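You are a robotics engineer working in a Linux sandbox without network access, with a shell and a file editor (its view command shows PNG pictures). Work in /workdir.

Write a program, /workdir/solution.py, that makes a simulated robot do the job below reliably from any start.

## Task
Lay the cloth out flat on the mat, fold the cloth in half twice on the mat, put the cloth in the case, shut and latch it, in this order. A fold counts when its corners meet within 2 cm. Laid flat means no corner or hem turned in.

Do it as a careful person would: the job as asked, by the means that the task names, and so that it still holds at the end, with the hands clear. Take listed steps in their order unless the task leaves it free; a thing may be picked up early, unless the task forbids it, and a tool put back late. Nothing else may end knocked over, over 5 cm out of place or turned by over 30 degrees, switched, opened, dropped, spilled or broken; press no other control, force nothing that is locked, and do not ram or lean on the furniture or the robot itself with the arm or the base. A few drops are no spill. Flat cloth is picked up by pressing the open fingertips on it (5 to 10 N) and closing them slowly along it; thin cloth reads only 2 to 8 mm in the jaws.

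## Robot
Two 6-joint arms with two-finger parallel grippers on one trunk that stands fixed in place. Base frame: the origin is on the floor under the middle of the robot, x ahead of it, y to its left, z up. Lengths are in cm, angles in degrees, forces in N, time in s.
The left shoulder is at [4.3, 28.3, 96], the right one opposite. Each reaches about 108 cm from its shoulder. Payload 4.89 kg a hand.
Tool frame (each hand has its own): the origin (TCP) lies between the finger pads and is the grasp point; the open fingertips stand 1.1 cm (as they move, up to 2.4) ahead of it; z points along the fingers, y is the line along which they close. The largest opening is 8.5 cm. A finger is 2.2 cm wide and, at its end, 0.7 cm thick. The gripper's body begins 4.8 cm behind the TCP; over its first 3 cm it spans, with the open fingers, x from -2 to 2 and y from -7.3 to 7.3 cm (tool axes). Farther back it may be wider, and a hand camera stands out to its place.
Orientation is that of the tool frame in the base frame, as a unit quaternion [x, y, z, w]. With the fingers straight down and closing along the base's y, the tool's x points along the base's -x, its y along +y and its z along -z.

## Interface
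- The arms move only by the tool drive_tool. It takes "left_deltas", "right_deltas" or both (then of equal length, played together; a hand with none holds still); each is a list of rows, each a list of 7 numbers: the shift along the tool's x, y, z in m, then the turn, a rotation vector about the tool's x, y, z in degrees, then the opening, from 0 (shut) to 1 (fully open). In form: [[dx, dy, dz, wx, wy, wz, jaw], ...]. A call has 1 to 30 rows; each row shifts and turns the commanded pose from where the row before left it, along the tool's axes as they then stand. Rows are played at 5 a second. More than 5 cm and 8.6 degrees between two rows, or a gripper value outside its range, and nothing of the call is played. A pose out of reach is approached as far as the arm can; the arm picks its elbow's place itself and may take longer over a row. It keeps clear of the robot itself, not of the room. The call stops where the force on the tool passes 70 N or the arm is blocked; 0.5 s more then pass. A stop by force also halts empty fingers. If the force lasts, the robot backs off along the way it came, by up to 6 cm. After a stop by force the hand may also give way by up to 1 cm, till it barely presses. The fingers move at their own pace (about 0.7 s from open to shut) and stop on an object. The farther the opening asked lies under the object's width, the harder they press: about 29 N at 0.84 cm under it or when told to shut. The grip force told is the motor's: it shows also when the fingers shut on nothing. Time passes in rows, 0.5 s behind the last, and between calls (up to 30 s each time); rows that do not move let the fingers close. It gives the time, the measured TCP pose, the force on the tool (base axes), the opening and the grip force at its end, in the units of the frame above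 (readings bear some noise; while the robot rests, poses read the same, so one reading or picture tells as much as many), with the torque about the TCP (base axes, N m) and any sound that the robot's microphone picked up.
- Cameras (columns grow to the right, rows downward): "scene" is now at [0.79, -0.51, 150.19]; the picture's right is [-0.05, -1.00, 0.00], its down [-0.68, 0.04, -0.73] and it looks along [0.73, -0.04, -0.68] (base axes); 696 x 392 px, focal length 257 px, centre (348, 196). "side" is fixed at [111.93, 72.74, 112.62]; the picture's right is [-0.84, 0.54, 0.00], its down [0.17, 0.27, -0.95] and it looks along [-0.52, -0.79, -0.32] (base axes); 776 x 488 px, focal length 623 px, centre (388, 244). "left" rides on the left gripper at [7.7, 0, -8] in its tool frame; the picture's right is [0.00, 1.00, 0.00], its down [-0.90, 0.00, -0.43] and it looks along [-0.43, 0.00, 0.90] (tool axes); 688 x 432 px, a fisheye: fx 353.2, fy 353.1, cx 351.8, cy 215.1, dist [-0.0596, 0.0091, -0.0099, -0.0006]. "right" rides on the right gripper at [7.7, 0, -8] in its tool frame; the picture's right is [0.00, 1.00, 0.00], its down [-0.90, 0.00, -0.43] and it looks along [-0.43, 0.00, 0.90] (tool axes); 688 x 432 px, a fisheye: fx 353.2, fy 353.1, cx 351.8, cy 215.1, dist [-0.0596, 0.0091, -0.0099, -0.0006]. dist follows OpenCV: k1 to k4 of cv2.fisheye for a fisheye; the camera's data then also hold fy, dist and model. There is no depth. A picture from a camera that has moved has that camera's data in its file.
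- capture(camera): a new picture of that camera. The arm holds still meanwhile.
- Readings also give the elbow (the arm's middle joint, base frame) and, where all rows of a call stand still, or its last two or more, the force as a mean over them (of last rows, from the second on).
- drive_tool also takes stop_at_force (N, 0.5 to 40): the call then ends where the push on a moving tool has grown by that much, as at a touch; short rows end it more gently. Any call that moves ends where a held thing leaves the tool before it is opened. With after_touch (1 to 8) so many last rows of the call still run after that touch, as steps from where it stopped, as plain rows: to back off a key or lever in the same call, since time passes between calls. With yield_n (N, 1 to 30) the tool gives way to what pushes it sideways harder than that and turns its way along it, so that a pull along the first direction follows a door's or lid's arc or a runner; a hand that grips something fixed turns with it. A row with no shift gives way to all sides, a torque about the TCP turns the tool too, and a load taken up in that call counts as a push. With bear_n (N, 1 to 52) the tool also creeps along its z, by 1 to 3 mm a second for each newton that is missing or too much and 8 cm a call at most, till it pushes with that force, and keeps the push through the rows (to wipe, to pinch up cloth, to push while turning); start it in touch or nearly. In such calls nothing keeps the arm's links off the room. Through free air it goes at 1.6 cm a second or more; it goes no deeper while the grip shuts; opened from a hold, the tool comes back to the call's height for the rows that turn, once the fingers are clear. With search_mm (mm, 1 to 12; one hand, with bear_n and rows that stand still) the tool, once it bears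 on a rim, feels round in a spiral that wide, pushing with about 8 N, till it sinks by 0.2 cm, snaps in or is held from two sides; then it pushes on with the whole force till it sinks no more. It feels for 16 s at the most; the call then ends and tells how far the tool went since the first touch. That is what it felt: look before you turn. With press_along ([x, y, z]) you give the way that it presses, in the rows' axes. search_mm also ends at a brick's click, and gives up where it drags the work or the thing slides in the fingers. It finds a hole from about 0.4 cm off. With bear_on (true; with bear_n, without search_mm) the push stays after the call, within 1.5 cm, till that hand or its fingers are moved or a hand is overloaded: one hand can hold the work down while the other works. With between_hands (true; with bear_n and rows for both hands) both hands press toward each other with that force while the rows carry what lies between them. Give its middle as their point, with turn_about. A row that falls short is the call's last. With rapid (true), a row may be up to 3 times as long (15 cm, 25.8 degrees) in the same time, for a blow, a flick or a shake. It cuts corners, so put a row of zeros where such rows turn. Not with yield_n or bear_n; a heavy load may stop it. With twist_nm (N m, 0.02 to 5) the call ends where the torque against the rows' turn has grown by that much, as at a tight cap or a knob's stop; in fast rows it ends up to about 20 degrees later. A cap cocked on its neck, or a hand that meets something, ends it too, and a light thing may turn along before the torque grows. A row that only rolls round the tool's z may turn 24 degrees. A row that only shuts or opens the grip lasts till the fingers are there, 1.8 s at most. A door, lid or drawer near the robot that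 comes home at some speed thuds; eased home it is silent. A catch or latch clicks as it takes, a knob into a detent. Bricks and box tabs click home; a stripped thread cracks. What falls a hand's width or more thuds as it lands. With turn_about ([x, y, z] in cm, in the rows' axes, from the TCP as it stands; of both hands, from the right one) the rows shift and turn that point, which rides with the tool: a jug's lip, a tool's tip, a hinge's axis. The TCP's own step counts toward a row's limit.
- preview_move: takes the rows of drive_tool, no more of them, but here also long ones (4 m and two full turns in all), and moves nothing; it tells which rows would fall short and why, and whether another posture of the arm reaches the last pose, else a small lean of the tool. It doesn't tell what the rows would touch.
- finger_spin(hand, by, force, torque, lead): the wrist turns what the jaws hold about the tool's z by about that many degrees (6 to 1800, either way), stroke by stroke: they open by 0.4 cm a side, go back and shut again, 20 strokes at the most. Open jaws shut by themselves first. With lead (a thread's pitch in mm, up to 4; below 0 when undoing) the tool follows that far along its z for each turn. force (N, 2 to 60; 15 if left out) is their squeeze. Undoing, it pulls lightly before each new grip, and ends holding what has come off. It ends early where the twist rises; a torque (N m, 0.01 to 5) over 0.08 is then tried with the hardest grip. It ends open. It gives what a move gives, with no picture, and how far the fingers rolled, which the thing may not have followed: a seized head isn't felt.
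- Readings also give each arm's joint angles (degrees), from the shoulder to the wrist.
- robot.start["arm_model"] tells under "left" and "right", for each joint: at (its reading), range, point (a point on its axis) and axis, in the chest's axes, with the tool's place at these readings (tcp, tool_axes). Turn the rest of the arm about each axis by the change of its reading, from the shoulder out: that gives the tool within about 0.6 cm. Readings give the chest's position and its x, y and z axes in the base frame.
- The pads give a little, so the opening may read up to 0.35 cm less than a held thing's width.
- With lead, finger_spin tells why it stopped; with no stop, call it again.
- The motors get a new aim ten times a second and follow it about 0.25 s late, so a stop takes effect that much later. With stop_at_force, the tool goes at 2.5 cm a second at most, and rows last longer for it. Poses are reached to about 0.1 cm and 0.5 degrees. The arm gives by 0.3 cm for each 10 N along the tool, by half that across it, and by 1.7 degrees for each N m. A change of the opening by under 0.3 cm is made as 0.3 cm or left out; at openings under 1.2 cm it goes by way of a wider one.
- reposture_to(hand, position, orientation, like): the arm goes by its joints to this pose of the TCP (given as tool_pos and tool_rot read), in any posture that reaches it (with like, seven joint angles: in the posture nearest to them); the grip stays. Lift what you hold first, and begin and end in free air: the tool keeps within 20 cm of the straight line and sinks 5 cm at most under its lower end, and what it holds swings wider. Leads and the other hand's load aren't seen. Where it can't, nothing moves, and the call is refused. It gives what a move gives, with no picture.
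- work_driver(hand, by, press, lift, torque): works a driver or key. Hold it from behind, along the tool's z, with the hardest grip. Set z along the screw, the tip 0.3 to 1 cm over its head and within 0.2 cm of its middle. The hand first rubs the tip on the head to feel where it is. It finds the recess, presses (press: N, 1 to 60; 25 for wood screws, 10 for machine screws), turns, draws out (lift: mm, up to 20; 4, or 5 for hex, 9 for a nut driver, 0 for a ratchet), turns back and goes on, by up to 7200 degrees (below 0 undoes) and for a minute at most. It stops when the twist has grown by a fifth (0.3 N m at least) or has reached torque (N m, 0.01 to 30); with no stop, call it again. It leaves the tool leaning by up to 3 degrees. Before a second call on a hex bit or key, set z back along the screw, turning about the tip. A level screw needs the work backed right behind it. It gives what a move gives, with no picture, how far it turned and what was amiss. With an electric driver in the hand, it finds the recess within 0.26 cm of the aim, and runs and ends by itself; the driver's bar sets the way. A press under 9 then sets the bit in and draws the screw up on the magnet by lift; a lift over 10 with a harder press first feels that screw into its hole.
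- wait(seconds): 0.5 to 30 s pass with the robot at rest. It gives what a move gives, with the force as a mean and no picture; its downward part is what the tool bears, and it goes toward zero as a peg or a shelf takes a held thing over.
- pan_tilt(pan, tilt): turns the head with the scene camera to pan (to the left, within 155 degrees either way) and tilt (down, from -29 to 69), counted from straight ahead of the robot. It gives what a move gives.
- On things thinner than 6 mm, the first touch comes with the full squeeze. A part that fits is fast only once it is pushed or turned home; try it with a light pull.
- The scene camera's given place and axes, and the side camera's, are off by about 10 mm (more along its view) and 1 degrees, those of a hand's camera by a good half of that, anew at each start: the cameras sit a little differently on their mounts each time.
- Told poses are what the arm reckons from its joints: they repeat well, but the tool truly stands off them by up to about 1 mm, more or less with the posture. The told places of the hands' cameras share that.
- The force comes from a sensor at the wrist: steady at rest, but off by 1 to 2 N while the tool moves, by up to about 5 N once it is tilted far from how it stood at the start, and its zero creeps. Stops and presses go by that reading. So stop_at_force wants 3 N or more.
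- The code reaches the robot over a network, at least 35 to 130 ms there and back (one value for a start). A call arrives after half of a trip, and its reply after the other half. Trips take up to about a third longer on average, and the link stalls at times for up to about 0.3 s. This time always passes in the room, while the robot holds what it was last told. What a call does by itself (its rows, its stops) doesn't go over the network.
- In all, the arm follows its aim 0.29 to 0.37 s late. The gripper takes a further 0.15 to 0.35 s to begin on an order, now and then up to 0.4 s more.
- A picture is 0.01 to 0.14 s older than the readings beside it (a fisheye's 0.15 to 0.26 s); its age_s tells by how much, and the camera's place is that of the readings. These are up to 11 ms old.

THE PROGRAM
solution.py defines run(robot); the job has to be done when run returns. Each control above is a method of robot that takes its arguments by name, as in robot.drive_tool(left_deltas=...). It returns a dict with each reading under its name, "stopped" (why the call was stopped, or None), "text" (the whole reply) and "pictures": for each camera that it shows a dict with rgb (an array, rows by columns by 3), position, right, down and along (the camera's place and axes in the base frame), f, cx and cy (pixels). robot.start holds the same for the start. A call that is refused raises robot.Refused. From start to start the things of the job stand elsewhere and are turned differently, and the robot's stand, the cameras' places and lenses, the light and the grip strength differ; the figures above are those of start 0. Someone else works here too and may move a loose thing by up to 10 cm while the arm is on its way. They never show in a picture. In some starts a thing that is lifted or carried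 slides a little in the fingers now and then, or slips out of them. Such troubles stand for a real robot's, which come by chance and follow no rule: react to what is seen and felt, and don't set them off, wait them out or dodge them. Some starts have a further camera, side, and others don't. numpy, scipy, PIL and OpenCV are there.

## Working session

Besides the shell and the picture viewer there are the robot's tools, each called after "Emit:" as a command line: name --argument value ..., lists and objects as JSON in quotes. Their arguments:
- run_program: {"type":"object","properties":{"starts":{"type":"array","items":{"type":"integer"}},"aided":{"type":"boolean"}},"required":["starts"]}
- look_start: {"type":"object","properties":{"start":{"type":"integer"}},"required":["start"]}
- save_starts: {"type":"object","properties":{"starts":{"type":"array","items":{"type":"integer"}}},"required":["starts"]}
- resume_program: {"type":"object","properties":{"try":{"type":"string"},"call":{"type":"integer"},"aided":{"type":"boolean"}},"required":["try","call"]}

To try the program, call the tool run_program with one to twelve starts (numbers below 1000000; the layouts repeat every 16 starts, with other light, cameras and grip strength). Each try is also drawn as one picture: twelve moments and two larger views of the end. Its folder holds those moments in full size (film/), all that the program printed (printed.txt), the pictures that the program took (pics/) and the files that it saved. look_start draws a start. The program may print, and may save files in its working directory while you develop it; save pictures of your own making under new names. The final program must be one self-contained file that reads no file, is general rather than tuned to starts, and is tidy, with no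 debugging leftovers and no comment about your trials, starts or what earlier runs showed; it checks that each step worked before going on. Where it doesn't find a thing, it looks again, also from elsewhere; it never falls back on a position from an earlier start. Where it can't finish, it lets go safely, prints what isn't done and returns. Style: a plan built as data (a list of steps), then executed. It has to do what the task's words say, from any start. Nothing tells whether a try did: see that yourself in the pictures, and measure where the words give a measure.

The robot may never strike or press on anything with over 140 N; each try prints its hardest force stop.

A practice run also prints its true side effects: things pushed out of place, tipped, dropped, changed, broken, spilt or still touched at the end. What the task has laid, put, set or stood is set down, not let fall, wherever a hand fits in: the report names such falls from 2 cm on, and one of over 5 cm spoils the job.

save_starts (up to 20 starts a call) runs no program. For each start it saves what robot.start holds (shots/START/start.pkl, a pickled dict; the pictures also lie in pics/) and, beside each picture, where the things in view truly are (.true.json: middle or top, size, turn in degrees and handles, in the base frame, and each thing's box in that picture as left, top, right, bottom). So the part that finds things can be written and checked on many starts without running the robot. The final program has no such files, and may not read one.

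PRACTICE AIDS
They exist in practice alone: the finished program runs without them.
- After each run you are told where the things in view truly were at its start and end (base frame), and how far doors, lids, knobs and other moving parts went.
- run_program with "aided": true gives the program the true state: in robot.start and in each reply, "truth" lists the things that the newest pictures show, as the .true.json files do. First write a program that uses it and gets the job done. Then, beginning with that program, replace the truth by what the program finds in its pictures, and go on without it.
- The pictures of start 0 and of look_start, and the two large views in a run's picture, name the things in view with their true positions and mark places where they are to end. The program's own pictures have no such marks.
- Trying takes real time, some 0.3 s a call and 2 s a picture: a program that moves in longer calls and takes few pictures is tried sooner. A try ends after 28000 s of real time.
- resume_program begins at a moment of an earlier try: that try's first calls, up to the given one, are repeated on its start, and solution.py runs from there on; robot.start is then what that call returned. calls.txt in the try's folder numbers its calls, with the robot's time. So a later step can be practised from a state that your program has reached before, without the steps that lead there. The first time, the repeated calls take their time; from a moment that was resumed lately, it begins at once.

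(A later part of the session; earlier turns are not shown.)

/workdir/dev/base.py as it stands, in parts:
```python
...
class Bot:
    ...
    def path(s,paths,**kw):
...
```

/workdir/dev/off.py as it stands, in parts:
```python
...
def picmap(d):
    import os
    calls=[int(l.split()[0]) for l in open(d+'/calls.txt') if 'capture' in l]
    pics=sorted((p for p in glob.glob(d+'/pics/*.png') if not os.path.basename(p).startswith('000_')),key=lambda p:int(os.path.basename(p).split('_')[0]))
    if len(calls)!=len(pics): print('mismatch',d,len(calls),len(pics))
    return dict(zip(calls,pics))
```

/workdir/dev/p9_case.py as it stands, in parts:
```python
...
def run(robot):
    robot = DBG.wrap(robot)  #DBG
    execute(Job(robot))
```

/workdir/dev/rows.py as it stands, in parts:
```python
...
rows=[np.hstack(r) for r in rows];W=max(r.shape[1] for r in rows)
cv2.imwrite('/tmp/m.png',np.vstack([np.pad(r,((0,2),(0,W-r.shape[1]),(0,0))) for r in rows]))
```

```bash
cd /workdir; cat dev/p5_shape.py; cat dev/p9_case.py
```

```text
# ---------------------------------------------------------------- the cloth as it is seen

BLUNT = 0.9                    # a corner that falls so far short of its sides' crossing is turned in


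class Shape:
    """The cloth's silhouette at one level, as all given views agree on it."""

    def __init__(self, job, views, grid, z=None):
        self.grid, self.views = grid, views
        z = z or job.mat.z + 0.2
        kinds = np.array([view.from_above(grid, z) for view in views])
        for view, layer in zip(views, kinds):
            latch = job.case.place(LATCH_FRONT + 1.2, 0, LATCH_HEIGHT + 0.6)
            near = np.linalg.norm(grid.points - view.shadow(latch[None] - view.position, z), axis=2) < 3.8
            layer[near & (layer == YELLOW)] = UNSEEN
        kinds[(kinds == TABLE) & (job.mat.overhang(grid.points) < -1)] = OTHER_THING
        bare = ((kinds == TABLE) | (kinds == MAT)).any(axis=0)
        yellow = (kinds == YELLOW).any(axis=0) & ~bare
        streak = int(np.ceil(0.4 / grid.cell))
        self.mask = largest_patch(~thick(~yellow, streak) & ~bare)
        self.hidden = thick(~bare & ~self.mask, streak)
        self.contour = grid.place(outline(self.mask))
        self.points = grid.points[self.mask]
        self.area = len(self.points) * grid.cell ** 2

    @property
    def middle(self):
        return self.points.mean(axis=0)

    def inward(self, point, radius=4.0):
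        """From a point of the outline into the cloth."""
        return unit(self.points[np.linalg.norm(self.points - point, axis=1) < radius].mean(axis=0) - point)

    def angles(self, radius):
        """The angle that the cloth fills round each point of the outline."""
        cells = int(round(radius / self.grid.cell))
        disc = cv2.getStructuringElement(cv2.MORPH_ELLIPSE, (2 * cells + 1,) * 2).astype(np.float32)
        filled = cv2.filter2D((self.hidden | self.mask).astype(np.float32), -1, disc / disc.sum())
        return 360 * filled[tuple(outline(self.mask).T)]

    def tips(self):
        """The outline's jutting points, the sharpest first."""
        if not self.area:
            return []
        score = self.angles(1.5) + self.angles(4.5)
        tips = []
        for index in np.argsort(score):
            if score[index] < 300 and all(distance(self.contour[index], tip) > 4 for tip in tips):
                tips.append(self.contour[index])
        return tips

    def tip_near(self, point, within):
        """The jutting point that is nearest to a given one, or None."""
        tips = [tip for tip in self.tips() if distance(tip, point) < within]
        return min(tips, key=lambda tip: distance(tip, point), default=None)

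    def edge_near(self, point, inward, within=4.0):
        """Where a finger that passes the point on its way inward meets the cloth."""
        offsets = self.points - point
        depths = offsets[np.abs(offsets @ across(inward)) < 1.1] @ inward
        depths = depths[np.abs(depths) < within]
        if not len(depths) or depths.min() < 0.2 - within:
            raise Trouble("the cloth is no longer where it was")
        return point + depths.min() * inward

    def box(self):
        """The corners of the smallest rectangle round the cloth: near left, far left, far right, near right."""
        centre, _, yaw = cv2.minAreaRect(self.contour.astype(np.float32))
        ahead = heading(wrap(yaw, 90))
        axes = np.array([ahead, across(ahead)])
        half = np.abs((self.contour - centre) @ axes.T).max(axis=0)
        return centre + np.array([(-1, 1), (1, 1), (1, -1), (-1, -1)]) * half @ axes

    def quad(self):
        """The points of the outline that reach farthest into the corners of its box."""
        box = self.box()
        diagonals = [unit(box[i] - box[i - 1]) + unit(box[i] - box[i - 3]) for i in range(4)]
        return np.array([self.contour[np.argmax(self.contour @ way)] for way in diagonals])

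    def corners(self):
        """Where straight lines along the four sides cross, in the order of the box."""
        box = self.box()
        lines = []
        for start, end in zip(box, np.roll(box, -1, axis=0)):
            along, length = unit(end - start), distance(start, end)
            way, out = (self.contour - start) @ along, (self.contour - start) @ across(along)
            own = (np.abs(way / length - 0.5) < 0.38) & (out > -4)
            slope, offset = np.polyfit(way[own], out[own], 1) if own.sum() > 5 else (0, 0)
            normal = across(along) - slope * along
            lines.append([*normal, normal @ start + offset])
        pairs = np.stack([lines, np.roll(lines, 1, axis=0)], axis=1)
        return np.linalg.solve(pairs[..., :2], pairs[..., 2:])[..., 0]

    def gaps(self, points):
        """How far each of the points is from the outline."""
        return np.array([np.linalg.norm(self.contour - point, axis=1).min() for point in points])


def side_lengths(corners):
    """The lengths of the left, far, right and near sides."""
    return np.linalg.norm(corners - np.roll(corners, -1, axis=0), axis=1)


def look_at_cloth(job, point, hands=HANDS):
    """The cloth's shape, seen from two sides by the hands that are free."""
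    views = []
    spots = {hand: [point + (-2, 13 * SIDE[hand])] for hand in hands}
    if len(hands) == 1:
        spots[hands[0]].append(point + (-4, 1 * SIDE[hands[0]]))
    for turn in range(3 - len(hands)):
        job.travel({hand: job.hands.arm[hand].drawn_in(job.view_pose(spots[hand][turn], 36)) for hand in hands},
                   dict.fromkeys(hands, FULL_OPENING))
        views += job.eyes.look(*hands)
    shape = Shape(job, views, Grid(point, (60, 76), 0.15))
    if shape.area < 50:
        raise Trouble("the cloth is not where it was")
    DBG.cloth("look"); DBG.log("area", round(shape.area))  #DBG
    DBG.top("look", Grid(shape.middle, 40, 0.12), job.mat.z, views, shape.tips(), [])  #DBG
    return shape


def current_shape(job):
    """The cloth's shape as last seen or, if that is out of date, found anew from the head camera on."""
    shape, job.shape = job.shape, None
    if shape:
        return shape
    job.rest(*HANDS)
    for view in head_views(job):
        rough = Shape(job, [view], Grid(job.mat.place(8, 0), (76, 130), 0.5))
        if rough.area > 40:
            return look_at_cloth(job, rough.middle, HANDS if abs(rough.middle[1]) < 25 else
                                 ["left" if rough.middle[1] > 0 else "right"])
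    raise Trouble("the cloth is nowhere to be seen")


def lies_flat(job, shape, leniency):
    """Whether the silhouette is a whole square on the mat, with no corner or hem turned in."""
    corners = shape.corners()
    sides = side_lengths(corners)
    diagonals = np.linalg.norm(corners[:2] - corners[2:], axis=1)
    DBG.log("flat?", sides, diagonals, "gaps", shape.gaps(corners), "hem", np.abs(outside_hull(shape.contour, corners)).max().round(2), "over", job.mat.overhang(shape.contour).max().round(1))  #DBG
    return (sides.min() > 0.8 * job.side and np.ptp(sides) < 1.0 * leniency and np.ptp(diagonals) < 2.0
            and shape.gaps(corners).max() < BLUNT * min(leniency, 1.3)
            and np.abs(outside_hull(shape.contour, corners)).max() < 0.7 * leniency
            and job.mat.overhang(shape.contour).max() < 0)


def highest_corner(job, shape, indices):
    """How far the given corners curl up at the most: seen from low over the cloth, they then jut out."""
    corners = shape.corners()
    hands = sorted({HANDS[index // 2] for index in indices})
    spots = {hand: corners[0 if hand == "left" else 3] + (job.side / 2, -0.6 * SIDE[hand]) for hand in hands}
    job.travel({hand: pose(spot, job.mat.z + 4.5, 90 * SIDE[hand]) for hand, spot in spots.items()},
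               dict.fromkeys(hands, 0))
    lows, rises = dict(zip(hands, job.eyes.look(*hands))), []
    for index in indices:
        corner, low = corners[index], lows[HANDS[index // 2]]
        way = unit(corner - shape.middle)
        close = Shape(job, [low], Grid(corner, 14, 0.1))
        DBG.top("rise", close.grid, job.mat.z + 0.2, [low], [corner])  #DBG
        slopes = [(corner - view.position[:2]) @ way / (view.position[2] - job.mat.z) for view in (low, *shape.views)]
        jut = (close.contour @ way).max(initial=-np.inf) - (shape.contour @ way).max()
        rises.append(jut / (slopes[0] - min(slopes[1:])))
    DBG.log("RISES" if len(rises) > 1 else "STACKRISE", np.round(rises, 2), "at", corners.ravel()); DBG.cloth("rises")  #DBG
    if not np.isfinite(rises).all():
        raise Trouble("the cloth is no longer where it was")
    return max(rises)


def corners_meet(job, shape, index):
    """Whether the folded cloth's four corners lie together, at the given corner of its silhouette.

    Layers that have shifted lengthen the sides that meet there, and blunt that corner.
    """
    corners = shape.corners()
    excess, gaps = side_lengths(corners) - job.side / 2, shape.gaps(corners)
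    DBG.log("folded?", excess, "gaps", gaps, "out", outside_hull(shape.contour, corners).max().round(2), "area", round(shape.area / job.side ** 2, 3))  #DBG
    square = np.abs(excess).max() < 2.5 and gaps.max() < 1.3 and outside_hull(shape.contour, corners).max() < 1.3
    longer = excess[[index - 1, index]]
    DBG.log("SPREAD", round(0.5 + longer.mean() + 1.3 * gaps[index], 2), DBG.gaps())  #DBG
    return square and longer.max() < 1.3 and gaps[index] < 0.95


# ---------------------------------------------------------------- handling the case

CASE_LIFT = 1.4                # how far the case is carried above the table
LID_GAP = 2.8                  # the jaws' opening round the lid
FIRST_LEANS = (0, 10, 20, 30)  # of the hand that takes the lid, as its reach needs them


def case_is_in_place(job):
    """Whether the right hand's camera shows the case where it was last seen."""
    view = job.eyes.look("right")[0]
    rays = case_outline(view)
    share = np.mean(np.abs(case_misfit(job.case, [(view, rays)])) < 0.8) if len(rays) > 20 else 0.0
    DBG.log("in place?", round(share, 2), len(rays))  #DBG
    if share < 0.6: DBG.save("moved", view.picture["rgb"][:, :, ::-1])  #DBG
    return share >= 0.5


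def check_case_in_place(job):
    if not case_is_in_place(job):
        raise Trouble("the case has been moved")


def carrying_route(job, goal):
    """The case's stages from its place to a goal, each with the right hand's pose on a side wall."""
    case, arm = job.case, job.hands.arm["right"]
    turn = wrap(goal.yaw - case.yaw)
    options = []
    for turn in (turn, turn - np.copysign(360, turn)):
        shares = np.linspace(0, 1, 4 + int(abs(turn) / 25))
        cases = [replace(case, centre=case.centre + share * (goal.centre - case.centre), yaw=case.yaw + share * turn)
                 for share in shares]
        for wall in (-1, 1):
            for front, flip in ((-1.0, 180), (1.0, 0)):
                route = [pose(stage.place(front, wall * (CASE_HALF - 0.15)), case.z + 3.0,
                              wrap(case.yaw + flip) + share * turn) for stage, share in zip(cases, shares)]
                if arm.can_follow(route):
                    room = min(arm.clearance(shifted(step, z=up), stage.lid_surface())
                               for step, stage in zip(route, cases) for up in (0, 6, 12))
                    options.append((min(room, 3) - abs(turn) / 200, room, list(zip(cases, route))))
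    DBG.log("carry options", [round(o[1], 1) for o in options])  #DBG
    if not options or max(option[1] for option in options) < 0:
        return None
    return max(options, key=lambda option: option[0])[2]


def carry_case(job, route):
    """Take the open case by its wall and carry it just clear of the table, for as long as it sits well in the jaws."""
    hands, first = job.hands, route[0][1]
    job.travel({"right": shifted(first, z=9)}, {"right": 5.0})
    check_case_in_place(job)
    hands.go({"right": shifted(first, z=4)}, openings={"right": 3.0})
    if hands.touch({"right": first}, 5.0):
        raise Trouble("the fingers met the case's rim")
    job.home = job.home or job.case
    hands.set_opening({"right": 0})
    hands.go({"right": shifted(first, z=CASE_LIFT)}, 4)
    for stage, step in route[1:]:
        if not 0.15 < hands.thickness("right") < 0.5 or hands.touch({"right": shifted(step, z=CASE_LIFT)}, 6.0):
            DBG.log("CARRY STOP", hands.thickness("right"), hands.reading["stopped"])  #DBG
            break
        job.case = stage
    hands.touch({"right": pose(hands.pose("right"), first[2], hands.pose("right")[3])}, 8.0)
    hands.set_opening({"right": 3.0})
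    hands.go({"right": shifted(hands.pose("right"), z=8)}, 8)


def move_case(job, goal):
    """Bring the case to a goal, with as many new grips as that takes."""
    for _ in range(6):
        if distance(job.case.centre, goal.centre) < 2.5 and abs(wrap(job.case.yaw - goal.yaw)) < 12:
            return
        halfway = replace(goal, yaw=job.case.yaw + wrap(goal.yaw - job.case.yaw) / 2)
        route = carrying_route(job, goal) or carrying_route(job, halfway)
        if route is None:
            raise Trouble("the hand cannot take the case")
        carry_case(job, route)
        find_case(job)
    raise Trouble("the case did not get to its place")


def clear_mat(job):
    """Set the case aside, its lid turned away, so that the hands have room over the mat."""
    job.rest("left")
    find_case(job)
    move_case(job, replace(job.case, centre=job.mat.place(-5, -45), yaw=job.mat.yaw + 90))


def return_case(job):
    """Put the case back where it stood."""
    job.rest("left")
    find_case(job, free_lid=True)
    move_case(job, job.home or job.case)


def lid_route(case, corner, swing, flip, first_lean):
    """Poses with the jaws loosely round a front corner of the lid, from open to nearly shut, and the first one's opening.

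    The hand leans ever more toward the given side, so that the lid rests on the lower finger.
    If it has to lean from the start, it takes the lid deeper and comes with wider jaws.
    """
    outward = heading(case.yaw + corner * swing)
    gaps = [LID_GAP + 0.3 + 0.12 * first_lean] + [LID_GAP] * 11
    route = []
    for angle, gap in zip(np.linspace(case.lid - 3.5, 3, len(gaps)), gaps):
        easing = np.clip(92 - angle, 0, 48)
        extra = max(first_lean - easing, 0)
        c, s = heading(easing + extra)
        along = np.append(-s * outward, -c)
        spot = case.on_lid(LID_LENGTH - 1.4 - 0.085 * extra, corner * (CASE_HALF - 1.4), 0, angle)
        normal = case.on_lid(0, 0, 1, angle) - case.on_lid(0, 0, 0, angle)
        closing = unit(normal - (normal @ along) * along)
        axes = np.column_stack([np.cross(flip * closing, along), flip * closing, along])
        route.append(pose_of(spot + closing * gap / 2 - TIP * along, axes))
    route = np.array(route)
    route[:, 3] = np.degrees(np.unwrap(np.radians(route[:, 3])))
    return [*route, shifted(route[-1], *(3.5 * outward))], gaps[0]


def shut_lid(job):
    """Tip the lid over and ease it down."""
    hands = job.hands
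    find_case(job, free_lid=True)
    if job.case.lid > 70:
        options = (lid_route(job.case, corner, swing, flip, first_lean) for first_lean in FIRST_LEANS
                   for swing in (0, 45, 90, 120) for corner in (-1, 1) for flip in (-1, 1))
        route, opening = next((option for option in options if hands.arm["right"].can_follow(option[0])), (None, 0))
        if route is None:
            raise Trouble("the lid is out of reach")
        job.travel({"right": shifted(route[0], z=5.5)}, {"right": opening})
        check_case_in_place(job)
        if hands.touch({"right": route[0]}):
            raise Trouble("the fingers met the lid's edge")
        hands.go({"right": route[1:-2]}, 10, {"right": LID_GAP})
        hands.go({"right": route[-2:]}, 3)
        DBG.log("lid sounds", hands.heard("thud"))  #DBG
        job.case = replace(job.case, lid=0.0)
        find_case(job, free_lid=True)
    if job.case.lid > 5:
        raise Trouble("the lid is not shut")
    job.case = replace(job.case, lid=0.0)


def latch_is_shut(job):
    """Whether, seen from above, the yellow latch lies flat against the case's front."""
    case = job.case
    point = case.place(LATCH_FRONT + 1)[:2]
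    yaw = wrap(case.yaw - 90, 180)
    job.travel({"right": job.view_pose(point, 18, yaw)}, {"right": FULL_OPENING})
    view = job.eyes.look("right")[0]
    grid = Grid(point, 10, 0.1)
    yellow = grid.points[largest_patch(view.from_above(grid, case.z + LATCH_HEIGHT + 1) == YELLOW)]
    if len(yellow) < 50:
        raise Trouble("the latch is not where it was")
    reach = np.percentile((yellow - case.centre) @ heading(case.yaw), 99)
    DBG.log("latch reach", round(reach, 2), DBG.truth.get("case latch", {}).get("now")); DBG.top("latch", grid, case.z + LATCH_HEIGHT + 1, [view])  #DBG
    return reach < LATCH_FRONT + LATCH_LENGTH / 2


def shut_latch(job):
    """Sweep the shut fingers up along the latch's tip until it clicks home."""
    hands, arm = job.hands, job.hands.arm["right"]
    if latch_is_shut(job):
        return
    case = job.case
    yaw = wrap(case.yaw, 180)
    start = arm.within_reach(pose(case.place(LATCH_FRONT + LATCH_LENGTH + 2.4), case.z + 0.9, yaw), heading(yaw))
    start[:2] += 2 * np.radians(start[4:])
    inward = -heading(case.yaw)
    job.travel({"right": shifted(start, *-inward, z=8)}, {"right": 0})
    check_case_in_place(job)
    hands.go({"right": [shifted(start, *-inward), start]}, 6)
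    hands.trace({"right": [shifted(start, *(3.8 * inward), z=3.9)]}, 2)
    DBG.log("click", hands.heard("click"))  #DBG
    hands.go({"right": shifted(start, z=7)}, 8)
    find_case(job)
    if not latch_is_shut(job):
        raise Trouble("the latch did not take")


# ---------------------------------------------------------------- the plan

def withdraw(job):
    job.rest(*HANDS)


PLAN = [
    # what is to be done, how, and from which step to go on after a setback
    ("find the mat", survey_mat, survey_mat),
    ("find the table's edge", survey_brink, survey_brink),
    ("make room on the mat", clear_mat, clear_mat),
    ("lay the cloth out flat", spread_cloth, spread_cloth),
    ("fold the cloth once", fold_first, spread_cloth),
    ("fold the cloth again", fold_second, spread_cloth),
    ("put the cloth in the case", stow_cloth, spread_cloth),
    ("put the case back", return_case, return_case),
    ("shut the lid", shut_lid, shut_lid),
    ("latch the lid", shut_latch, shut_lid),
    ("bring the hands clear", withdraw, withdraw),
]
MOST_SETBACKS = 20
MOST_RETRIES = 9               # setbacks in a row
UNREADABLE = (ValueError, IndexError, cv2.error)    # what measuring an empty or degenerate silhouette raises


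def release_safely(job):
    """Bring the free hands clear, lay whatever is still held on the mat, and let go."""
    hands = job.hands
    for order in (-1, 1, -1):
        try:
            for hand in sorted(set(HANDS) - set(hands.busy()), key=lambda hand: order * hands.pose(hand)[2]):
                job.rest(hand)
            if hands.busy():
                lay_on_mat(job)
            return
        except (Trouble, job.robot.Refused) as trouble:
            print(f"While letting go: {trouble}.")
            DBG.log("RELEASE", trouble)  #DBG


def execute(job):
    """Work through the plan; after a setback, go on from the step that mends it."""
    actions = [action for _, action, _ in PLAN]
    index = 0
    while index < len(PLAN):
        name, action, mending = PLAN[index]
        DBG.state(job, str(index)); DBG.log("STEP", name)  #DBG
        if DBG.stop(index): return  #DBG
        try:
            action(job)
            print(f"{job.hands.reading['time_s']:.0f} s, done: {name}.")
            index, job.retries = index + 1, 0
            index = DBG.next(index)  #DBG
        except (Trouble, job.robot.Refused, *UNREADABLE) as trouble:
            print(f"{job.hands.reading['time_s']:.0f} s, setback in '{name}': {trouble}.")
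            DBG.log("TROUBLE", trouble)  #DBG
            job.setbacks += 1
            job.retries += 1
            index = actions.index(mending)
            release_safely(job)
            if job.setbacks > MOST_SETBACKS or job.retries > MOST_RETRIES or (job.is_late and mending is spread_cloth):
                print("Not done: " + "; ".join(name for name, _, _ in PLAN[index:]) + ".")
                return
            if DBG.give_up(job.setbacks): return  #DBG
    DBG.cloth("end")  #DBG


def run(robot):
    robot = DBG.wrap(robot)  #DBG
    execute(Job(robot))
```

```bash
cd /workdir; cat dev/p8_fold.py; cat dev/p4_survey.py; cat dev/off.py; cat /tmp/ft.py
```

```text
# ---------------------------------------------------------------- folding and stowing

CREASE_INSET = 2.0             # from the cloth's side to the finger that pinches its middle line
PINCH_HELD = 1.85              # how much of each half a pinch takes into the jaws
END_INSETS = {"left": 1.6, "right": 2.4}    # from the strip's crease and hems to the fingers that take its end
END_HELD = 2.4                 # how far behind the strip's free end those fingers lay the other one
END_ASIDE = 1.4                # and how far from its hems the right ones do
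STACK_HELD = 1.8               # how much of the folded cloth is in the jaws on its way to the case
TOW_LENGTH = 11.0              # from the towed corner to the point about which the folded cloth swings
TOW_ANGLE = 50.0               # how far off its diagonal it is pulled while it is to turn
STACK_OVERHANG = 2.05          # how far it is towed over the table's edge


def fold_over(job):
    """Hang the cloth by the edge that is held, trail half of it onto the mat, and lay that edge on the free one."""
    mat, span, hem, y = job.mat, hand_span(job), near_line(job), np.clip(middle_line(job) - 4, -6.5, 6)
    far = hem + job.side - 1.5
    hang_abreast(job, (hem + 3, y, job.side + 1, 0), span)
    comb = [(x, y, height, -15) for x, height in combing(job, job.side - END_HELD)]
    carry(job, abreast(job, comb[:2], span), 10)
    DBG.photo(job); DBG.cloth("hanging")  #DBG
    carry(job, abreast(job, [*comb[2:], (far, y, 5, 0)], span), 10)
    carry(job, abreast(job, [(hem + 19, y, 8.5, 0), (hem + 13, y, 9.5, 8)], span), 9)

    views = job.eyes.look(*HANDS)
    lower = Shape(job, views, Grid(mat.place(hem, y), (14, 44), 0.1))
    ends = lower.quad()[[0, 3]]
    DBG.cloth("half laid"); DBG.log("ends", ends.ravel(), [job.hands.pose(h)[:3] for h in HANDS]); DBG.top("hemboth", lower.grid, mat.z + 0.2, views, ends)  #DBG
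    if abs(distance(*ends) - job.side / 2) > 2.2:
        raise Trouble("the free edge does not lie straight")
    along = unit(ends[0] - ends[1])
    inward = -across(along)
    middle = ends[1] + (END_ASIDE + span / 2) * along + END_HELD * inward
    carry(job, {hand: [hem_pose(job, hand, middle + SIDE[hand] * span / 2 * along + back * inward, height, lean, span, inward)
                       for back, height, lean in ((5, 6.5, 38), (1.2, 3.6, 48), (0, 1.9, 50))] for hand in HANDS}, 7)
    DBG.cloth("over"); DBG.log("hands", [job.hands.pose(h)[:3] for h in HANDS])  #DBG
    slip_off(job, -inward, *HANDS)
    DBG.photo(job); DBG.cloth("laid")  #DBG
    job.shape = look_at_cloth(job, middle + (job.side / 4 - END_HELD) * inward)


def halves(shape, point, ahead, length):
    """How far the cloth reaches from a point toward the near and the far hem, each about so far away."""
    return np.array([way @ (shape.edge_near(point + length * way, -way) - point) for way in (-ahead, ahead)])


def pinch_middle(job, shape):
    """Pinch the flat cloth at both ends of its middle line, so that both halves are equally long."""
    corners = shape.corners()
    ends = {"left": corners[:2].mean(axis=0), "right": corners[2:].mean(axis=0)}
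    along = unit(ends["left"] - ends["right"])
    ahead = -across(along)

    def grips_at(points):
        return {hand: Grip(job, hand, point, ahead, facing=90) for hand, point in points.items()}

    points = {hand: end - SIDE[hand] * CREASE_INSET * along for hand, end in ends.items()}
    for hand, close in look_closely(job, grips_at(points), 36).items():
        outward = SIDE[hand] * along
        point = close.edge_near(ends[hand], -outward) - CREASE_INSET * outward
        near, far = halves(close, point, ahead, job.side / 2)
        DBG.log("  halves", hand, round(near, 2), round(far, 2), point - points[hand]); DBG.top("middle", close.grid, job.mat.z, close.views, [point])  #DBG
        points[hand] = point + ((far - near) / 2 + 0.1) * ahead    # the near half will lie outside the bend
    grips = grips_at(points)
    close_grips(job, grips)
    DBG.cloth("pinched")  #DBG
    try:
        for hand, view in zip(HANDS, job.eyes.look(*HANDS)):
            point = job.hands.pose(hand)[:2]
            close = Shape(job, [view], Grid(point, 36, 0.1))
            DBG.top("pinched", close.grid, job.mat.z, close.views, [point])  #DBG
            lengths = halves(close, point - 3 * SIDE[hand] * along, ahead, job.side / 2 - 2.3)
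            DBG.log("  halves after", hand, point, lengths)  #DBG
            if job.hands.thickness(hand) < 0.175 or np.ptp(lengths) > 0.85 + 0.04 * job.setbacks:
                raise Trouble("the fingers did not take the cloth by its very middle")
    except Trouble:
        put_back(job, grips)
        raise


def by_crease(job, *stations):
    """Routes for both hands on the crease, through stations (x, y, height, turn) over the mat."""
    span = hand_span(job)
    routes = {hand: [] for hand in HANDS}
    for x, y, height, turn in stations:
        line = heading(job.mat.yaw + 90 + turn)
        steps = {hand: pose(job.mat.place(x, y) + SIDE[hand] * span / 2 * line, job.mat.z + height, job.mat.yaw + 90 + turn)
                 for hand in HANDS}
        leans = [job.hands.arm[hand].within_reach(step, line) - step for hand, step in steps.items()]
        for hand in HANDS:
            routes[hand].append(steps[hand] + sum(leans))    # leaning alike keeps the wrists apart
    return routes


def fold_first(job):
    """Lift the cloth by its middle line, so that it hangs in half, and trail it onto the mat."""
    shape = current_shape(job)
    pinch_middle(job, shape)
    (x, y), hem, drop = job.mat.local(shape.middle), near_line(job), job.side / 2 - PINCH_HELD
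    line = middle_line(job) / 3
    carry(job, by_crease(job, (x, y, drop + 2, 0)), 8)
    DBG.cloth("lifted"); DBG.photo(job)  #DBG
    comb = [(x, line, height, 0) for x, height in combing(job, drop)]
    carry(job, by_crease(job, *comb[:2]), 8)
    DBG.cloth("before comb"); DBG.photo(job)  #DBG
    carry(job, by_crease(job, *comb[2:], (hem + 16, line, 0.8, 0)), 8)
    job.hands.wait(1.5)
    DBG.cloth("fold 1"); DBG.photo(job)  #DBG
    turn_strip(job)


def strip_line(job):
    """The y in the mat's axes at which the strip is laid end on, so that the left hand reaches its far end upright."""
    return np.interp(job.mat.place(job.brink, 0)[0], (58, 63), (14, 19)) - job.mat.centre[1]


def turn_strip(job):
    """Lift the strip by its crease, turn it end on with the better smoothed half below, and draw that end over the edge."""
    hands, drop = job.hands, job.side / 2 - PINCH_HELD
    x, y = job.mat.local((hands.pose("left") + hands.pose("right"))[:2] / 2)
    inner, outer = job.brink + 0.7 + job.side / 2, job.brink - OVERHANG + 0.2 + job.side / 2
    line = strip_line(job) + job.side / 4 - PINCH_HELD
    lifted, hanging = np.array([x - 2, y, drop + 2, 0]), np.array([inner, line - 22, drop + 1.5, -90])
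    carry(job, by_crease(job, (x, y, 5, 0), lifted), 8)
    DBG.cloth("lifted"); DBG.photo(job)  #DBG
    carry(job, by_crease(job, *np.linspace(lifted, hanging, 7)[1:]), 10)
    DBG.cloth("turned"); DBG.photo(job)  #DBG
    grazing = ((21.5, drop - 0.1), (15.9, drop - 1.3), (11, drop - 5), (6.5, 3), (4, 0.8))
    carry(job, by_crease(job, *((inner, line - short, height, -90) for short, height in grazing)), 7)
    DBG.cloth("down"); DBG.photo(job)  #DBG
    carry(job, by_crease(job, (outer, line, 0.8, -90)), 5)
    DBG.cloth("drawn")  #DBG
    hands.go(by_crease(job, (outer, line + 1.2, 1.0, -90)), 3, dict.fromkeys(HANDS, 3.0))
    hands.go(by_crease(job, (outer, line + 4, 1.6, -90), (outer, line + 4.5, 8, -90)), 6)
    DBG.cloth("released"); DBG.photo(job)  #DBG
    job.rise(*HANDS)


def fold_second(job):
    """Fold the strip's near end onto the far one."""
    places = {hand: strip_line(job) + SIDE[hand] * (job.side / 4 - END_INSETS[hand]) for hand in HANDS}
    job.rest("right")
    job.travel({hand: at_height(route[0], job.mat.z + 12) for hand, route in at_brink(job, places, (7, 2, 5)).items()})
    places, _ = view_overhang(job, places, END_INSETS)
    places["left"] = max(places["left"], places["right"] + 9.3)
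    if not any(grip_overhang(job, places, 0.175) for _ in range(2)):
        raise Trouble("the fingers did not get hold of both layers")
    fold_over(job)
    DBG.store("folded", job, job.shape.views)  #DBG
    if not corners_meet(job, job.shape, 3) or job.mat.overhang(job.shape.contour).max() > 0.6:
        raise Trouble("the corners do not meet on the mat")
    job.rest("left")
    if highest_corner(job, job.shape, [3]) > 1.9:
        raise Trouble("a corner stands up from the others")


def tow_to_brink(job, shape):
    """Tow the folded cloth round by its closed corner, till its first crease juts over the table's edge.

    It follows the hand like a trailer, and no layer shifts.  Give the y of that crease's middle.
    """
    hands, mat = job.hands, job.mat
    corners = shape.corners()
    inward = unit(corners[3] - corners[1])

    def straddle(corner):
        return {"right": Grip(job, "right", corner + 1.5 * inward, across(inward), 6.2, facing=45)}

    close = look_closely(job, straddle(corners[1]))["right"]
    if close.gaps(corners[1:2])[0] > 1.8 or close.tip_near(corners[1], 3.0) is None:
        raise Trouble("the cloth is no longer where it was")
    grips = straddle(corners[1])
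    if not close_grips(job, grips):
        put_back(job, grips)
        raise Trouble("the fingers did not get hold of the corner")
    point, route = grips["right"].point, []
    yaws, turn = np.linspace(grips["right"].yaw, mat.yaw + 140, 9, retstep=True)
    for yaw in yaws[1:]:
        point = point + heading(yaw - turn / 2 + TOW_ANGLE) * np.radians(turn) * TOW_LENGTH / heading(TOW_ANGLE)[1]
        route.append(pose(point, mat.z + 0.6, yaw))
    slant = mat.place(-1, 0.7) - mat.place(0, 0)    # pulled this way, it hardly turns
    point = point + (mat.local(point)[0] - job.brink - 3) * slant
    carry(job, {"right": [*route, pose(point, mat.z + 0.6, mat.yaw + 136)]}, 6)
    for overhang in (STACK_OVERHANG / 2, STACK_OVERHANG):
        crease = mat.place(*(mat.local(point) + (-1.1, 1.1 - job.side / 4)))
        close = Shape(job, job.eyes.look("right"), Grid(crease, 12, 0.1), mat.z + 0.3)
        x, y = mat.local(close.edge_near(crease, heading(mat.yaw)))
        point = point + (x - job.brink + overhang) * slant
        DBG.top("crease", close.grid, mat.z + 0.3, close.views, [crease, mat.place(x, y)]); DBG.cloth("near brink"); DBG.log("crease at", round(job.brink - x, 2))  #DBG
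        carry(job, {"right": pose(point, mat.z + 0.6, mat.yaw + 136)}, 4)
    hands.play({"right": [hands.pose("right")] * 4}, {"right": [1.5, 3, 4.5, 6]})
    hands.go({"right": shifted(hands.pose("right"), z=9)})
    DBG.cloth("towed"); DBG.photo(job)  #DBG
    return y + 1


def take_stack(job, y):
    """Take all layers of the folded cloth by the crease that juts over the table's edge, and let it hang."""
    places = {"right": y}
    job.hands.go({"right": at_height(at_brink(job, places, (7, 2, 5))["right"][0], job.mat.z + 10)})
    places, _ = view_overhang(job, places, {"right": job.side / 4})
    if not any(grip_overhang(job, places, height=0.5) for _ in range(2)):
        raise Trouble("the fingers did not get hold of the folded cloth")
    ahead = heading(job.mat.yaw)
    carry(job, {"right": [pose(job.mat.place(job.brink + x, places["right"]), job.mat.z + height, job.mat.yaw + 90, lean * ahead)
                          for x, height, lean in ((2, 6, 42), (7, 11, 15), (10, 16, 0))]}, 8)
    DBG.cloth("hanging"); DBG.photo(job)  #DBG


def lay_in_case(job):
    """Trail the hanging cloth over the far wall into the case, and wipe the held edge down."""
    hands = job.hands

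    def inside(back, height, lean=0.0):
        tail = heading(job.case.yaw - 90)
        return pose(job.case.centre + back * tail, job.case.z + 0.4 + height, wrap(job.case.yaw - 180), lean * tail)

    start = STACK_HELD + 0.6 - job.side / 4
    carry(job, {"right": [at_height(hands.pose("right"), job.safe_z - 6), at_height(inside(12, 0), job.safe_z - 6)]})
    if not case_is_in_place(job):
        find_case(job)
        carry(job, {"right": [at_height(inside(12, 0), job.safe_z)]})
    carry(job, {"right": [inside(12, 14.5, 5), inside(start + 6.5, 8.5, 15)]}, 7)
    DBG.photo(job); DBG.cloth("over the wall")  #DBG
    carry(job, {"right": [inside(start + 2, 5, 18), inside(start, 1.3, 14)]}, 6)
    DBG.photo(job); DBG.cloth("set down")  #DBG
    hands.go({"right": inside(start - 0.5, 1.5, 9)}, 3, {"right": 1.6})
    hands.go({"right": [inside(start - 1.5, 1.8, 0), inside(start - 1.5, 9)]}, 5)
    DBG.photo(job)  #DBG


def stow_cloth(job):
    """Put the folded cloth in the case."""
    shape = current_shape(job)
    job.rest("left")
    find_case(job)
    take_stack(job, tow_to_brink(job, shape))
    lay_in_case(job)
    case, views = job.case, []
    for turn in (180, 90):
        job.travel({"right": job.view_pose(case.centre, 30, wrap(case.yaw - turn))}, {"right": FULL_OPENING})
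        views += job.eyes.look("right")
    shape = Shape(job, views, Grid(case.centre, 30, 0.12), case.z + 0.6)
    DBG.cloth("stowed"); DBG.store("stowed", job, views); DBG.top("stowed", shape.grid, case.z + .6, shape.views, [], [case.box_corners()[[0, 2, 6, 4]]])  #DBG
    if shape.area < 0.15 * job.side ** 2 or outside_hull(shape.contour, case.box_corners()[:, :2]).max() > 0.5:
        raise Trouble("the cloth does not lie in the case")
    if not corners_meet(job, shape, 1):
        raise Trouble("the cloth has come unfolded in the case")


# ---------------------------------------------------------------- the job

MOST_SECONDS = 3000            # after so long the cloth is not laid out anew


class Job:
    """The robot and what it knows of the table."""

    def __init__(self, robot):
        self.robot = robot
        self.hands = Hands(robot)
        self.eyes = Eyes(robot, self.hands)
        self.mat = None
        self.brink = None      # the table's near edge, as an x in the mat's axes
        self.case = None
        self.home = None       # where the case belongs
        self.side = 27.0       # the cloth's side, measured anew once it lies flat
        self.shape = None      # the cloth as last seen, as long as it has not been touched
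        self.setbacks = 0
        self.retries = 0       # setbacks since a step last succeeded

    @property
    def is_late(self):
        return self.hands.reading["time_s"] > MOST_SECONDS

    @property
    def safe_z(self):
        """A height at which the fingertips pass over the open lid."""
        return (self.mat.z if self.mat else TABLE_GUESS) + 29

    def raised(self, hand_pose):
        """The upright pose at the safe height over a lower one."""
        return hand_pose if hand_pose[2] >= self.safe_z else pose(hand_pose, self.safe_z, hand_pose[3])

    def rise(self, *hands):
        z = self.safe_z
        low = {hand: self.raised(self.hands.pose(hand)) for hand in hands if self.hands.pose(hand)[2] < z - 0.5}
        if low:
            self.hands.go(low)

    def travel(self, goals, openings=None):
        """Bring hands to their goals by way of the safe height."""
        routes = {hand: [self.raised(self.hands.pose(hand)), self.raised(goal), goal] for hand, goal in goals.items()}
        self.hands.go(routes, openings=openings)

    def rest_pose(self, hand):
        return pose((50, 47 * SIDE[hand]), self.safe_z + 6)

    def rest(self, *hands):
        away = [hand for hand in hands if distance(self.hands.pose(hand), self.rest_pose(hand)) > 2]
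        if away:
            self.travel({hand: self.rest_pose(hand) for hand in away})

    def view_pose(self, point, height, yaw=0.0, lean=0.0):
        """A pose from which a point on the table shows in the part of the picture free of fingers."""
        back = (height + 10) * np.tan(np.radians(13 + lean)) - 7.7
        return pose(point - back * heading(yaw), self.mat.z + height, yaw, lean * heading(yaw))


def head_views(job):
    """Pictures of the head camera, each in another direction."""
    for pan, tilt in ((0, 42), (-20, 45), (20, 45), (0, 55)):
        job.robot.pan_tilt(pan=pan, tilt=tilt)
        yield job.eyes.look("scene")[0]


def survey_mat(job):
    """Find the mat, feel its height and calibrate the hand cameras on it."""
    hands = job.hands
    job.rest(*HANDS)
    hands.set_opening(dict.fromkeys(HANDS, 0))
    hands.wait(1)
    hands.empty = {hand: hands.width(hand) for hand in HANDS}
    hands.set_opening(dict.fromkeys(HANDS, FULL_OPENING))
    job.mat = next(filter(None, map(spot_mat, head_views(job))), None)
    if job.mat is None:
        raise Trouble("the mat is nowhere to be seen")
    views = []
    for hand in HANDS:
        for height, yaw, lean in ((40, 0, 0), (33, -75, 12), (30, 45, -5), (29, -25, 25)):
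            job.travel({hand: job.view_pose(job.mat.centre, height, yaw * SIDE[hand], lean)})
            views += job.eyes.look(hand)
        job.rest(hand)

    grid = Grid(job.mat.centre, 24, 0.5)
    bare = views[0].from_above(grid, job.mat.z) == MAT
    room = np.minimum(cv2.distanceTransform(bare.astype(np.uint8), cv2.DIST_L2, 3) * grid.cell, 6)
    room -= 0.1 * np.linalg.norm(grid.points - job.mat.place(-10, 8), axis=2)
    spot = grid.place(np.unravel_index(np.argmax(room), room.shape))
    job.travel({"left": pose(spot, job.mat.z + 3)}, {"left": 1.5})
    if not hands.touch({"left": shifted(hands.pose("left"), z=-7)}):
        raise Trouble("the mat was not felt")
    job.mat.z = hands.pose("left")[2]
    job.travel({"left": job.rest_pose("left")}, {"left": FULL_OPENING})
    job.mat, errors = calibrate(views, job.mat)
    job.eyes.error.update(errors)


def survey_brink(job):
    """Find the table's near edge, over which a hem can be taken by its faces."""
    near = job.mat.place(-job.mat.size[0] / 2, 0)
    job.travel({hand: job.view_pose(near + (0, 13 * SIDE[hand]), 30) for hand in HANDS},
               dict.fromkeys(HANDS, FULL_OPENING))
    job.brink = find_brink(job.eyes.look(*HANDS), job.mat)


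def find_case(job, free_lid=False):
    """Look at the case from two sides with the right hand's camera; search anew if it has gone."""
    def look_near(point):
        views = []
        for sideways, yaw in ((9, -25), (-7, 20)):
            job.travel({"right": job.view_pose(point + (0, sideways), 44, yaw, 4)},
                       None if "right" in job.hands.busy() else {"right": FULL_OPENING})
            views += job.eyes.look("right")
        return views

    def places():
        if job.case:
            yield job.case.centre
        job.rest(*(hand for hand in HANDS if hand not in job.hands.busy()))
        for view in head_views(job):
            yield spot_case(view, job.mat.z)

    for point in places():
        if point is None:
            continue
        views = look_near(point)
        case, share = fit_case(views, [job.case], free_lid) if job.case else (None, 0)
        if share < 0.7:
            lids = (LID_OPEN, 50, 0) if free_lid else (LID_OPEN,)
            guesses = [Case(point, yaw, job.mat.z - 0.1, lid) for yaw in range(0, 360, 45) for lid in lids]
            case, share = fit_case(views, guesses, free_lid)
        if free_lid and abs(case.lid - LID_OPEN) < 6:    # the lid rests on its stop
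            case, _ = fit_case(views, [replace(case, lid=LID_OPEN)])
        DBG.log("case", case, round(share, 2), "TRUE", DBG.truth.get("case"), DBG.truth.get("case lid", {}).get("now"))  #DBG
        if share > 0.6:
            job.case = case
            return views
    raise Trouble("the case is nowhere to be seen")


import sys; sys.path.insert(0,'/workdir/dev')
from lib import *
import glob,json
from types import SimpleNamespace
pal=np.array([[0,0,0],[90,90,90],[60,100,160],[200,80,30],[0,230,255],[150,160,0]],np.uint8)
def offjob(path):
    st=pickle.load(open(path,'rb')); j=SimpleNamespace(**st['d']); j.st=st
    for k,c in(('mat',Mat),('case',Case),('home',Case)):
        if st['d'].get(k) is not None: setattr(j,k,c(**st['d'][k]))
    return j
def offview(job,f):
    cam=f.split('_')[-1][:-4]; p=json.load(open(f[:-4]+'.json')); p['rgb']=cv2.imread(f)[:,:,::-1]
    A=np.column_stack([p[k] for k in('right','down','along')]); B=np.array([[0,1,0],[-.903,0,-.43],[-.43,0,.903]]).T
    v=View(cam,p,A@B.T if cam in HANDS else None); v.mount(job.st['error'][cam]); v.kinds=classify(p['rgb'],job.st['cast'][cam]); return v
def picmap(d):
    import os
    calls=[int(l.split()[0]) for l in open(d+'/calls.txt') if 'capture' in l]
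    pics=sorted((p for p in glob.glob(d+'/pics/*.png') if not os.path.basename(p).startswith('000_')),key=lambda p:int(os.path.basename(p).split('_')[0]))
    if len(calls)!=len(pics): print('mismatch',d,len(calls),len(pics))
    return dict(zip(calls,pics))
exec(open('/tmp/fv.py').read().split("if __name__")[0])
rows=[]
for kind in('folded','stowed'):
  for f in sorted(glob.glob('/workdir/runs/1*_start*/%s_*.pkl'%kind)):
    try: job,views,s,K=load(f)
    except Exception as e: print(f,e); continue
    if s.area<50: continue
    idx=3 if kind=='folded' else 1
    C=s.corners(); ex=side_lengths(C)-job.side/2; g=s.gaps(C)
    est=0.5+ex[[idx-1,idx]].mean()+1.3*g[idx]
    K2=K[:,:2]
    rows.append((kind,spread(K),f.split('/')[3].replace('_start','/'),spread(K2),np.roll(ex,1-idx),np.roll(g,-idx),outside_hull(s.contour,C).max(),est,s.area/job.side**2))
for r in sorted(rows,key=lambda r:r[:2]): print('%s %.1f (xy %.1f) %-8s ex %s gaps %s out %.2f est %.2f area %.3f'%(r[0],r[1],r[3],r[2],np.round(r[4],2),np.round(r[5],2),r[6],r[7],r[8]))
```

```bash
cd /workdir; nproc; head -5 runs/108_start208/calls.txt | cut -c1-200; grep capture runs/108_start208/calls.txt | tail -3; ls runs/108_start208/pics | head; cat > /tmp/st.py <<'EOF'
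import sys,re,glob,os
sys.path.insert(0,'/workdir/dev')
from off import picmap
import glob
for d in sorted(glob.glob('/workdir/runs/108_start*')):
    pm=picmap(d)
    T={}
    for l in open(d+'/calls.txt'):
        m=re.match(r'\s*(\d+)\s+.*?([\d.]+) s',l)
        if m: T[int(m[1])]=float(m[2])
    for l in open(d+'/printed.txt'):
        if 'put the cloth in the case' in l and not l.startswith('Not'):
            t=float(l.split()[0])
            cs=[c for c in pm if T.get(c,1e9)<=t+0.6][-2:]
            print(d[-3:],l.strip()[:90],[os.path.basename(pm[c]) for c in cs],cs)
EOF
python3 /tmp/st.py; for s in 205 201; do ls -l --time-style=full-iso runs/108_start$s/pics/*.png | awk '{print $7,$9}' | sed -n '5p;50p;100p;200p;300p;400p'; done
```

```text
2
1 2.8 s drive_tool
2 5.0 s drive_tool
3 6.5 s wait
4 8.3 s drive_tool
5 9.4 s pan_tilt
526 1157.0 s capture
527 1157.2 s capture
531 1165.2 s capture
000_left.json
000_left.png
000_right.json
000_right.png
000_scene.json
000_scene.png
000_side.json
000_side.png
008_scene.json
008_scene.png
200 574 s, done: put the cloth in the case. ['305_right.png', '308_right.png'] [263, 266]
201 1623 s, setback in 'put the cloth in the case': the cloth does not lie in the case. ['772_right.png', '775_right.png'] [711, 714]
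201 2161 s, setback in 'put the cloth in the case': the cloth has come unfolded in the case. ['1024_right.png', '1027_right.png'] [958, 961]
201 2649 s, setback in 'put the cloth in the case': the cloth has come unfolded in the case. ['1244_right.png', '1247_right.png'] [1175, 1178]
202 1237 s, setback in 'put the cloth in the case': the cloth has come unfolded in the case. ['619_right.png', '622_right.png'] [562, 565]
202 1941 s, done: put the cloth in the case. ['940_right.png', '943_right.png'] [875, 878]
203 635 s, done: put the cloth in the case. ['334_right.png', '338_right.png'] [291, 294]
204 1026 s, done: put the cloth in the case. ['533_right.png', '536_right.png'] [477, 480]
205 1621 s, setback in 'put the cloth in the case': the cloth has come unfolded in the case. ['776_right.png', '779_right.png'] [715, 718]
205 2173 s, setback in 'put the cloth in the case': the cloth has come unfolded in the case. ['1027_right.png', '1030_right.png'] [961, 964]
205 2782 s, done: put the cloth in the case. ['1302_right.png', '1305_right.png'] [1232, 1235]
206 543 s, done: put the cloth in the case. ['295_right.png', '298_right.png'] [254, 257]
207 1333 s, done: put the cloth in the case. ['638_right.png', '641_right.png'] [580, 583]
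208 586 s, setback in 'put the cloth in the case': the cloth has come unfolded in the case. ['310_right.png', '313_right.png'] [269, 272]
209 866 s, done: put the cloth in the case. ['448_right.png', '451_right.png'] [399, 402]
210 973 s, done: put the cloth in the case. ['485_right.png', '488_right.png'] [431, 434]
215 636 s, setback in 'put the cloth in the case': the cloth has come unfolded in the case. ['328_right.png', '331_right.png'] [284, 287]
215 2633 s, done: put the cloth in the case. ['1240_right.png', '1243_right.png'] [1171, 1174]
00:00:00.000000000 runs/108_start205/pics/008_scene.png
00:00:00.000000000 runs/108_start205/pics/1145_left.png
00:00:00.000000000 runs/108_start205/pics/1371_right.png
00:00:00.000000000 runs/108_start205/pics/734_right.png
00:00:00.000000000 runs/108_start201/pics/008_scene.png
00:00:00.000000000 runs/108_start201/pics/1147_left.png
00:00:00.000000000 runs/108_start201/pics/1385_left.png
00:00:00.000000000 runs/108_start201/pics/690_right.png
```

```bash
cd /workdir; cat > /tmp/st2.py <<'EOF'
import cv2,numpy as np,subprocess,re
out=subprocess.run(['python3','/tmp/st.py'],capture_output=True,text=True).stdout.splitlines()
cells=[]
for l in out:
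    s=l[:3]; fs=re.findall(r"'(\d+_right.png)'",l)
    im=cv2.imread(f'/workdir/runs/108_start{s}/pics/{fs[0]}')
    c=im[0:230,237:467]; c=cv2.resize(c,None,fx=1.6,fy=1.6,interpolation=cv2.INTER_CUBIC)
    cv2.putText(c,s+(' OK' if 'done' in l else ' REJ')+' '+l.split()[1],(4,16),0,0.55,(0,0,255),2)
    cells.append(c)
while len(cells)%5: cells.append(cells[0]*0)
cv2.imwrite('/tmp/m.png',np.vstack([np.hstack(cells[i:i+5]) for i in range(0,len(cells),5)]))
EOF
python3 /tmp/st2.py
```

```text
(no output)
```

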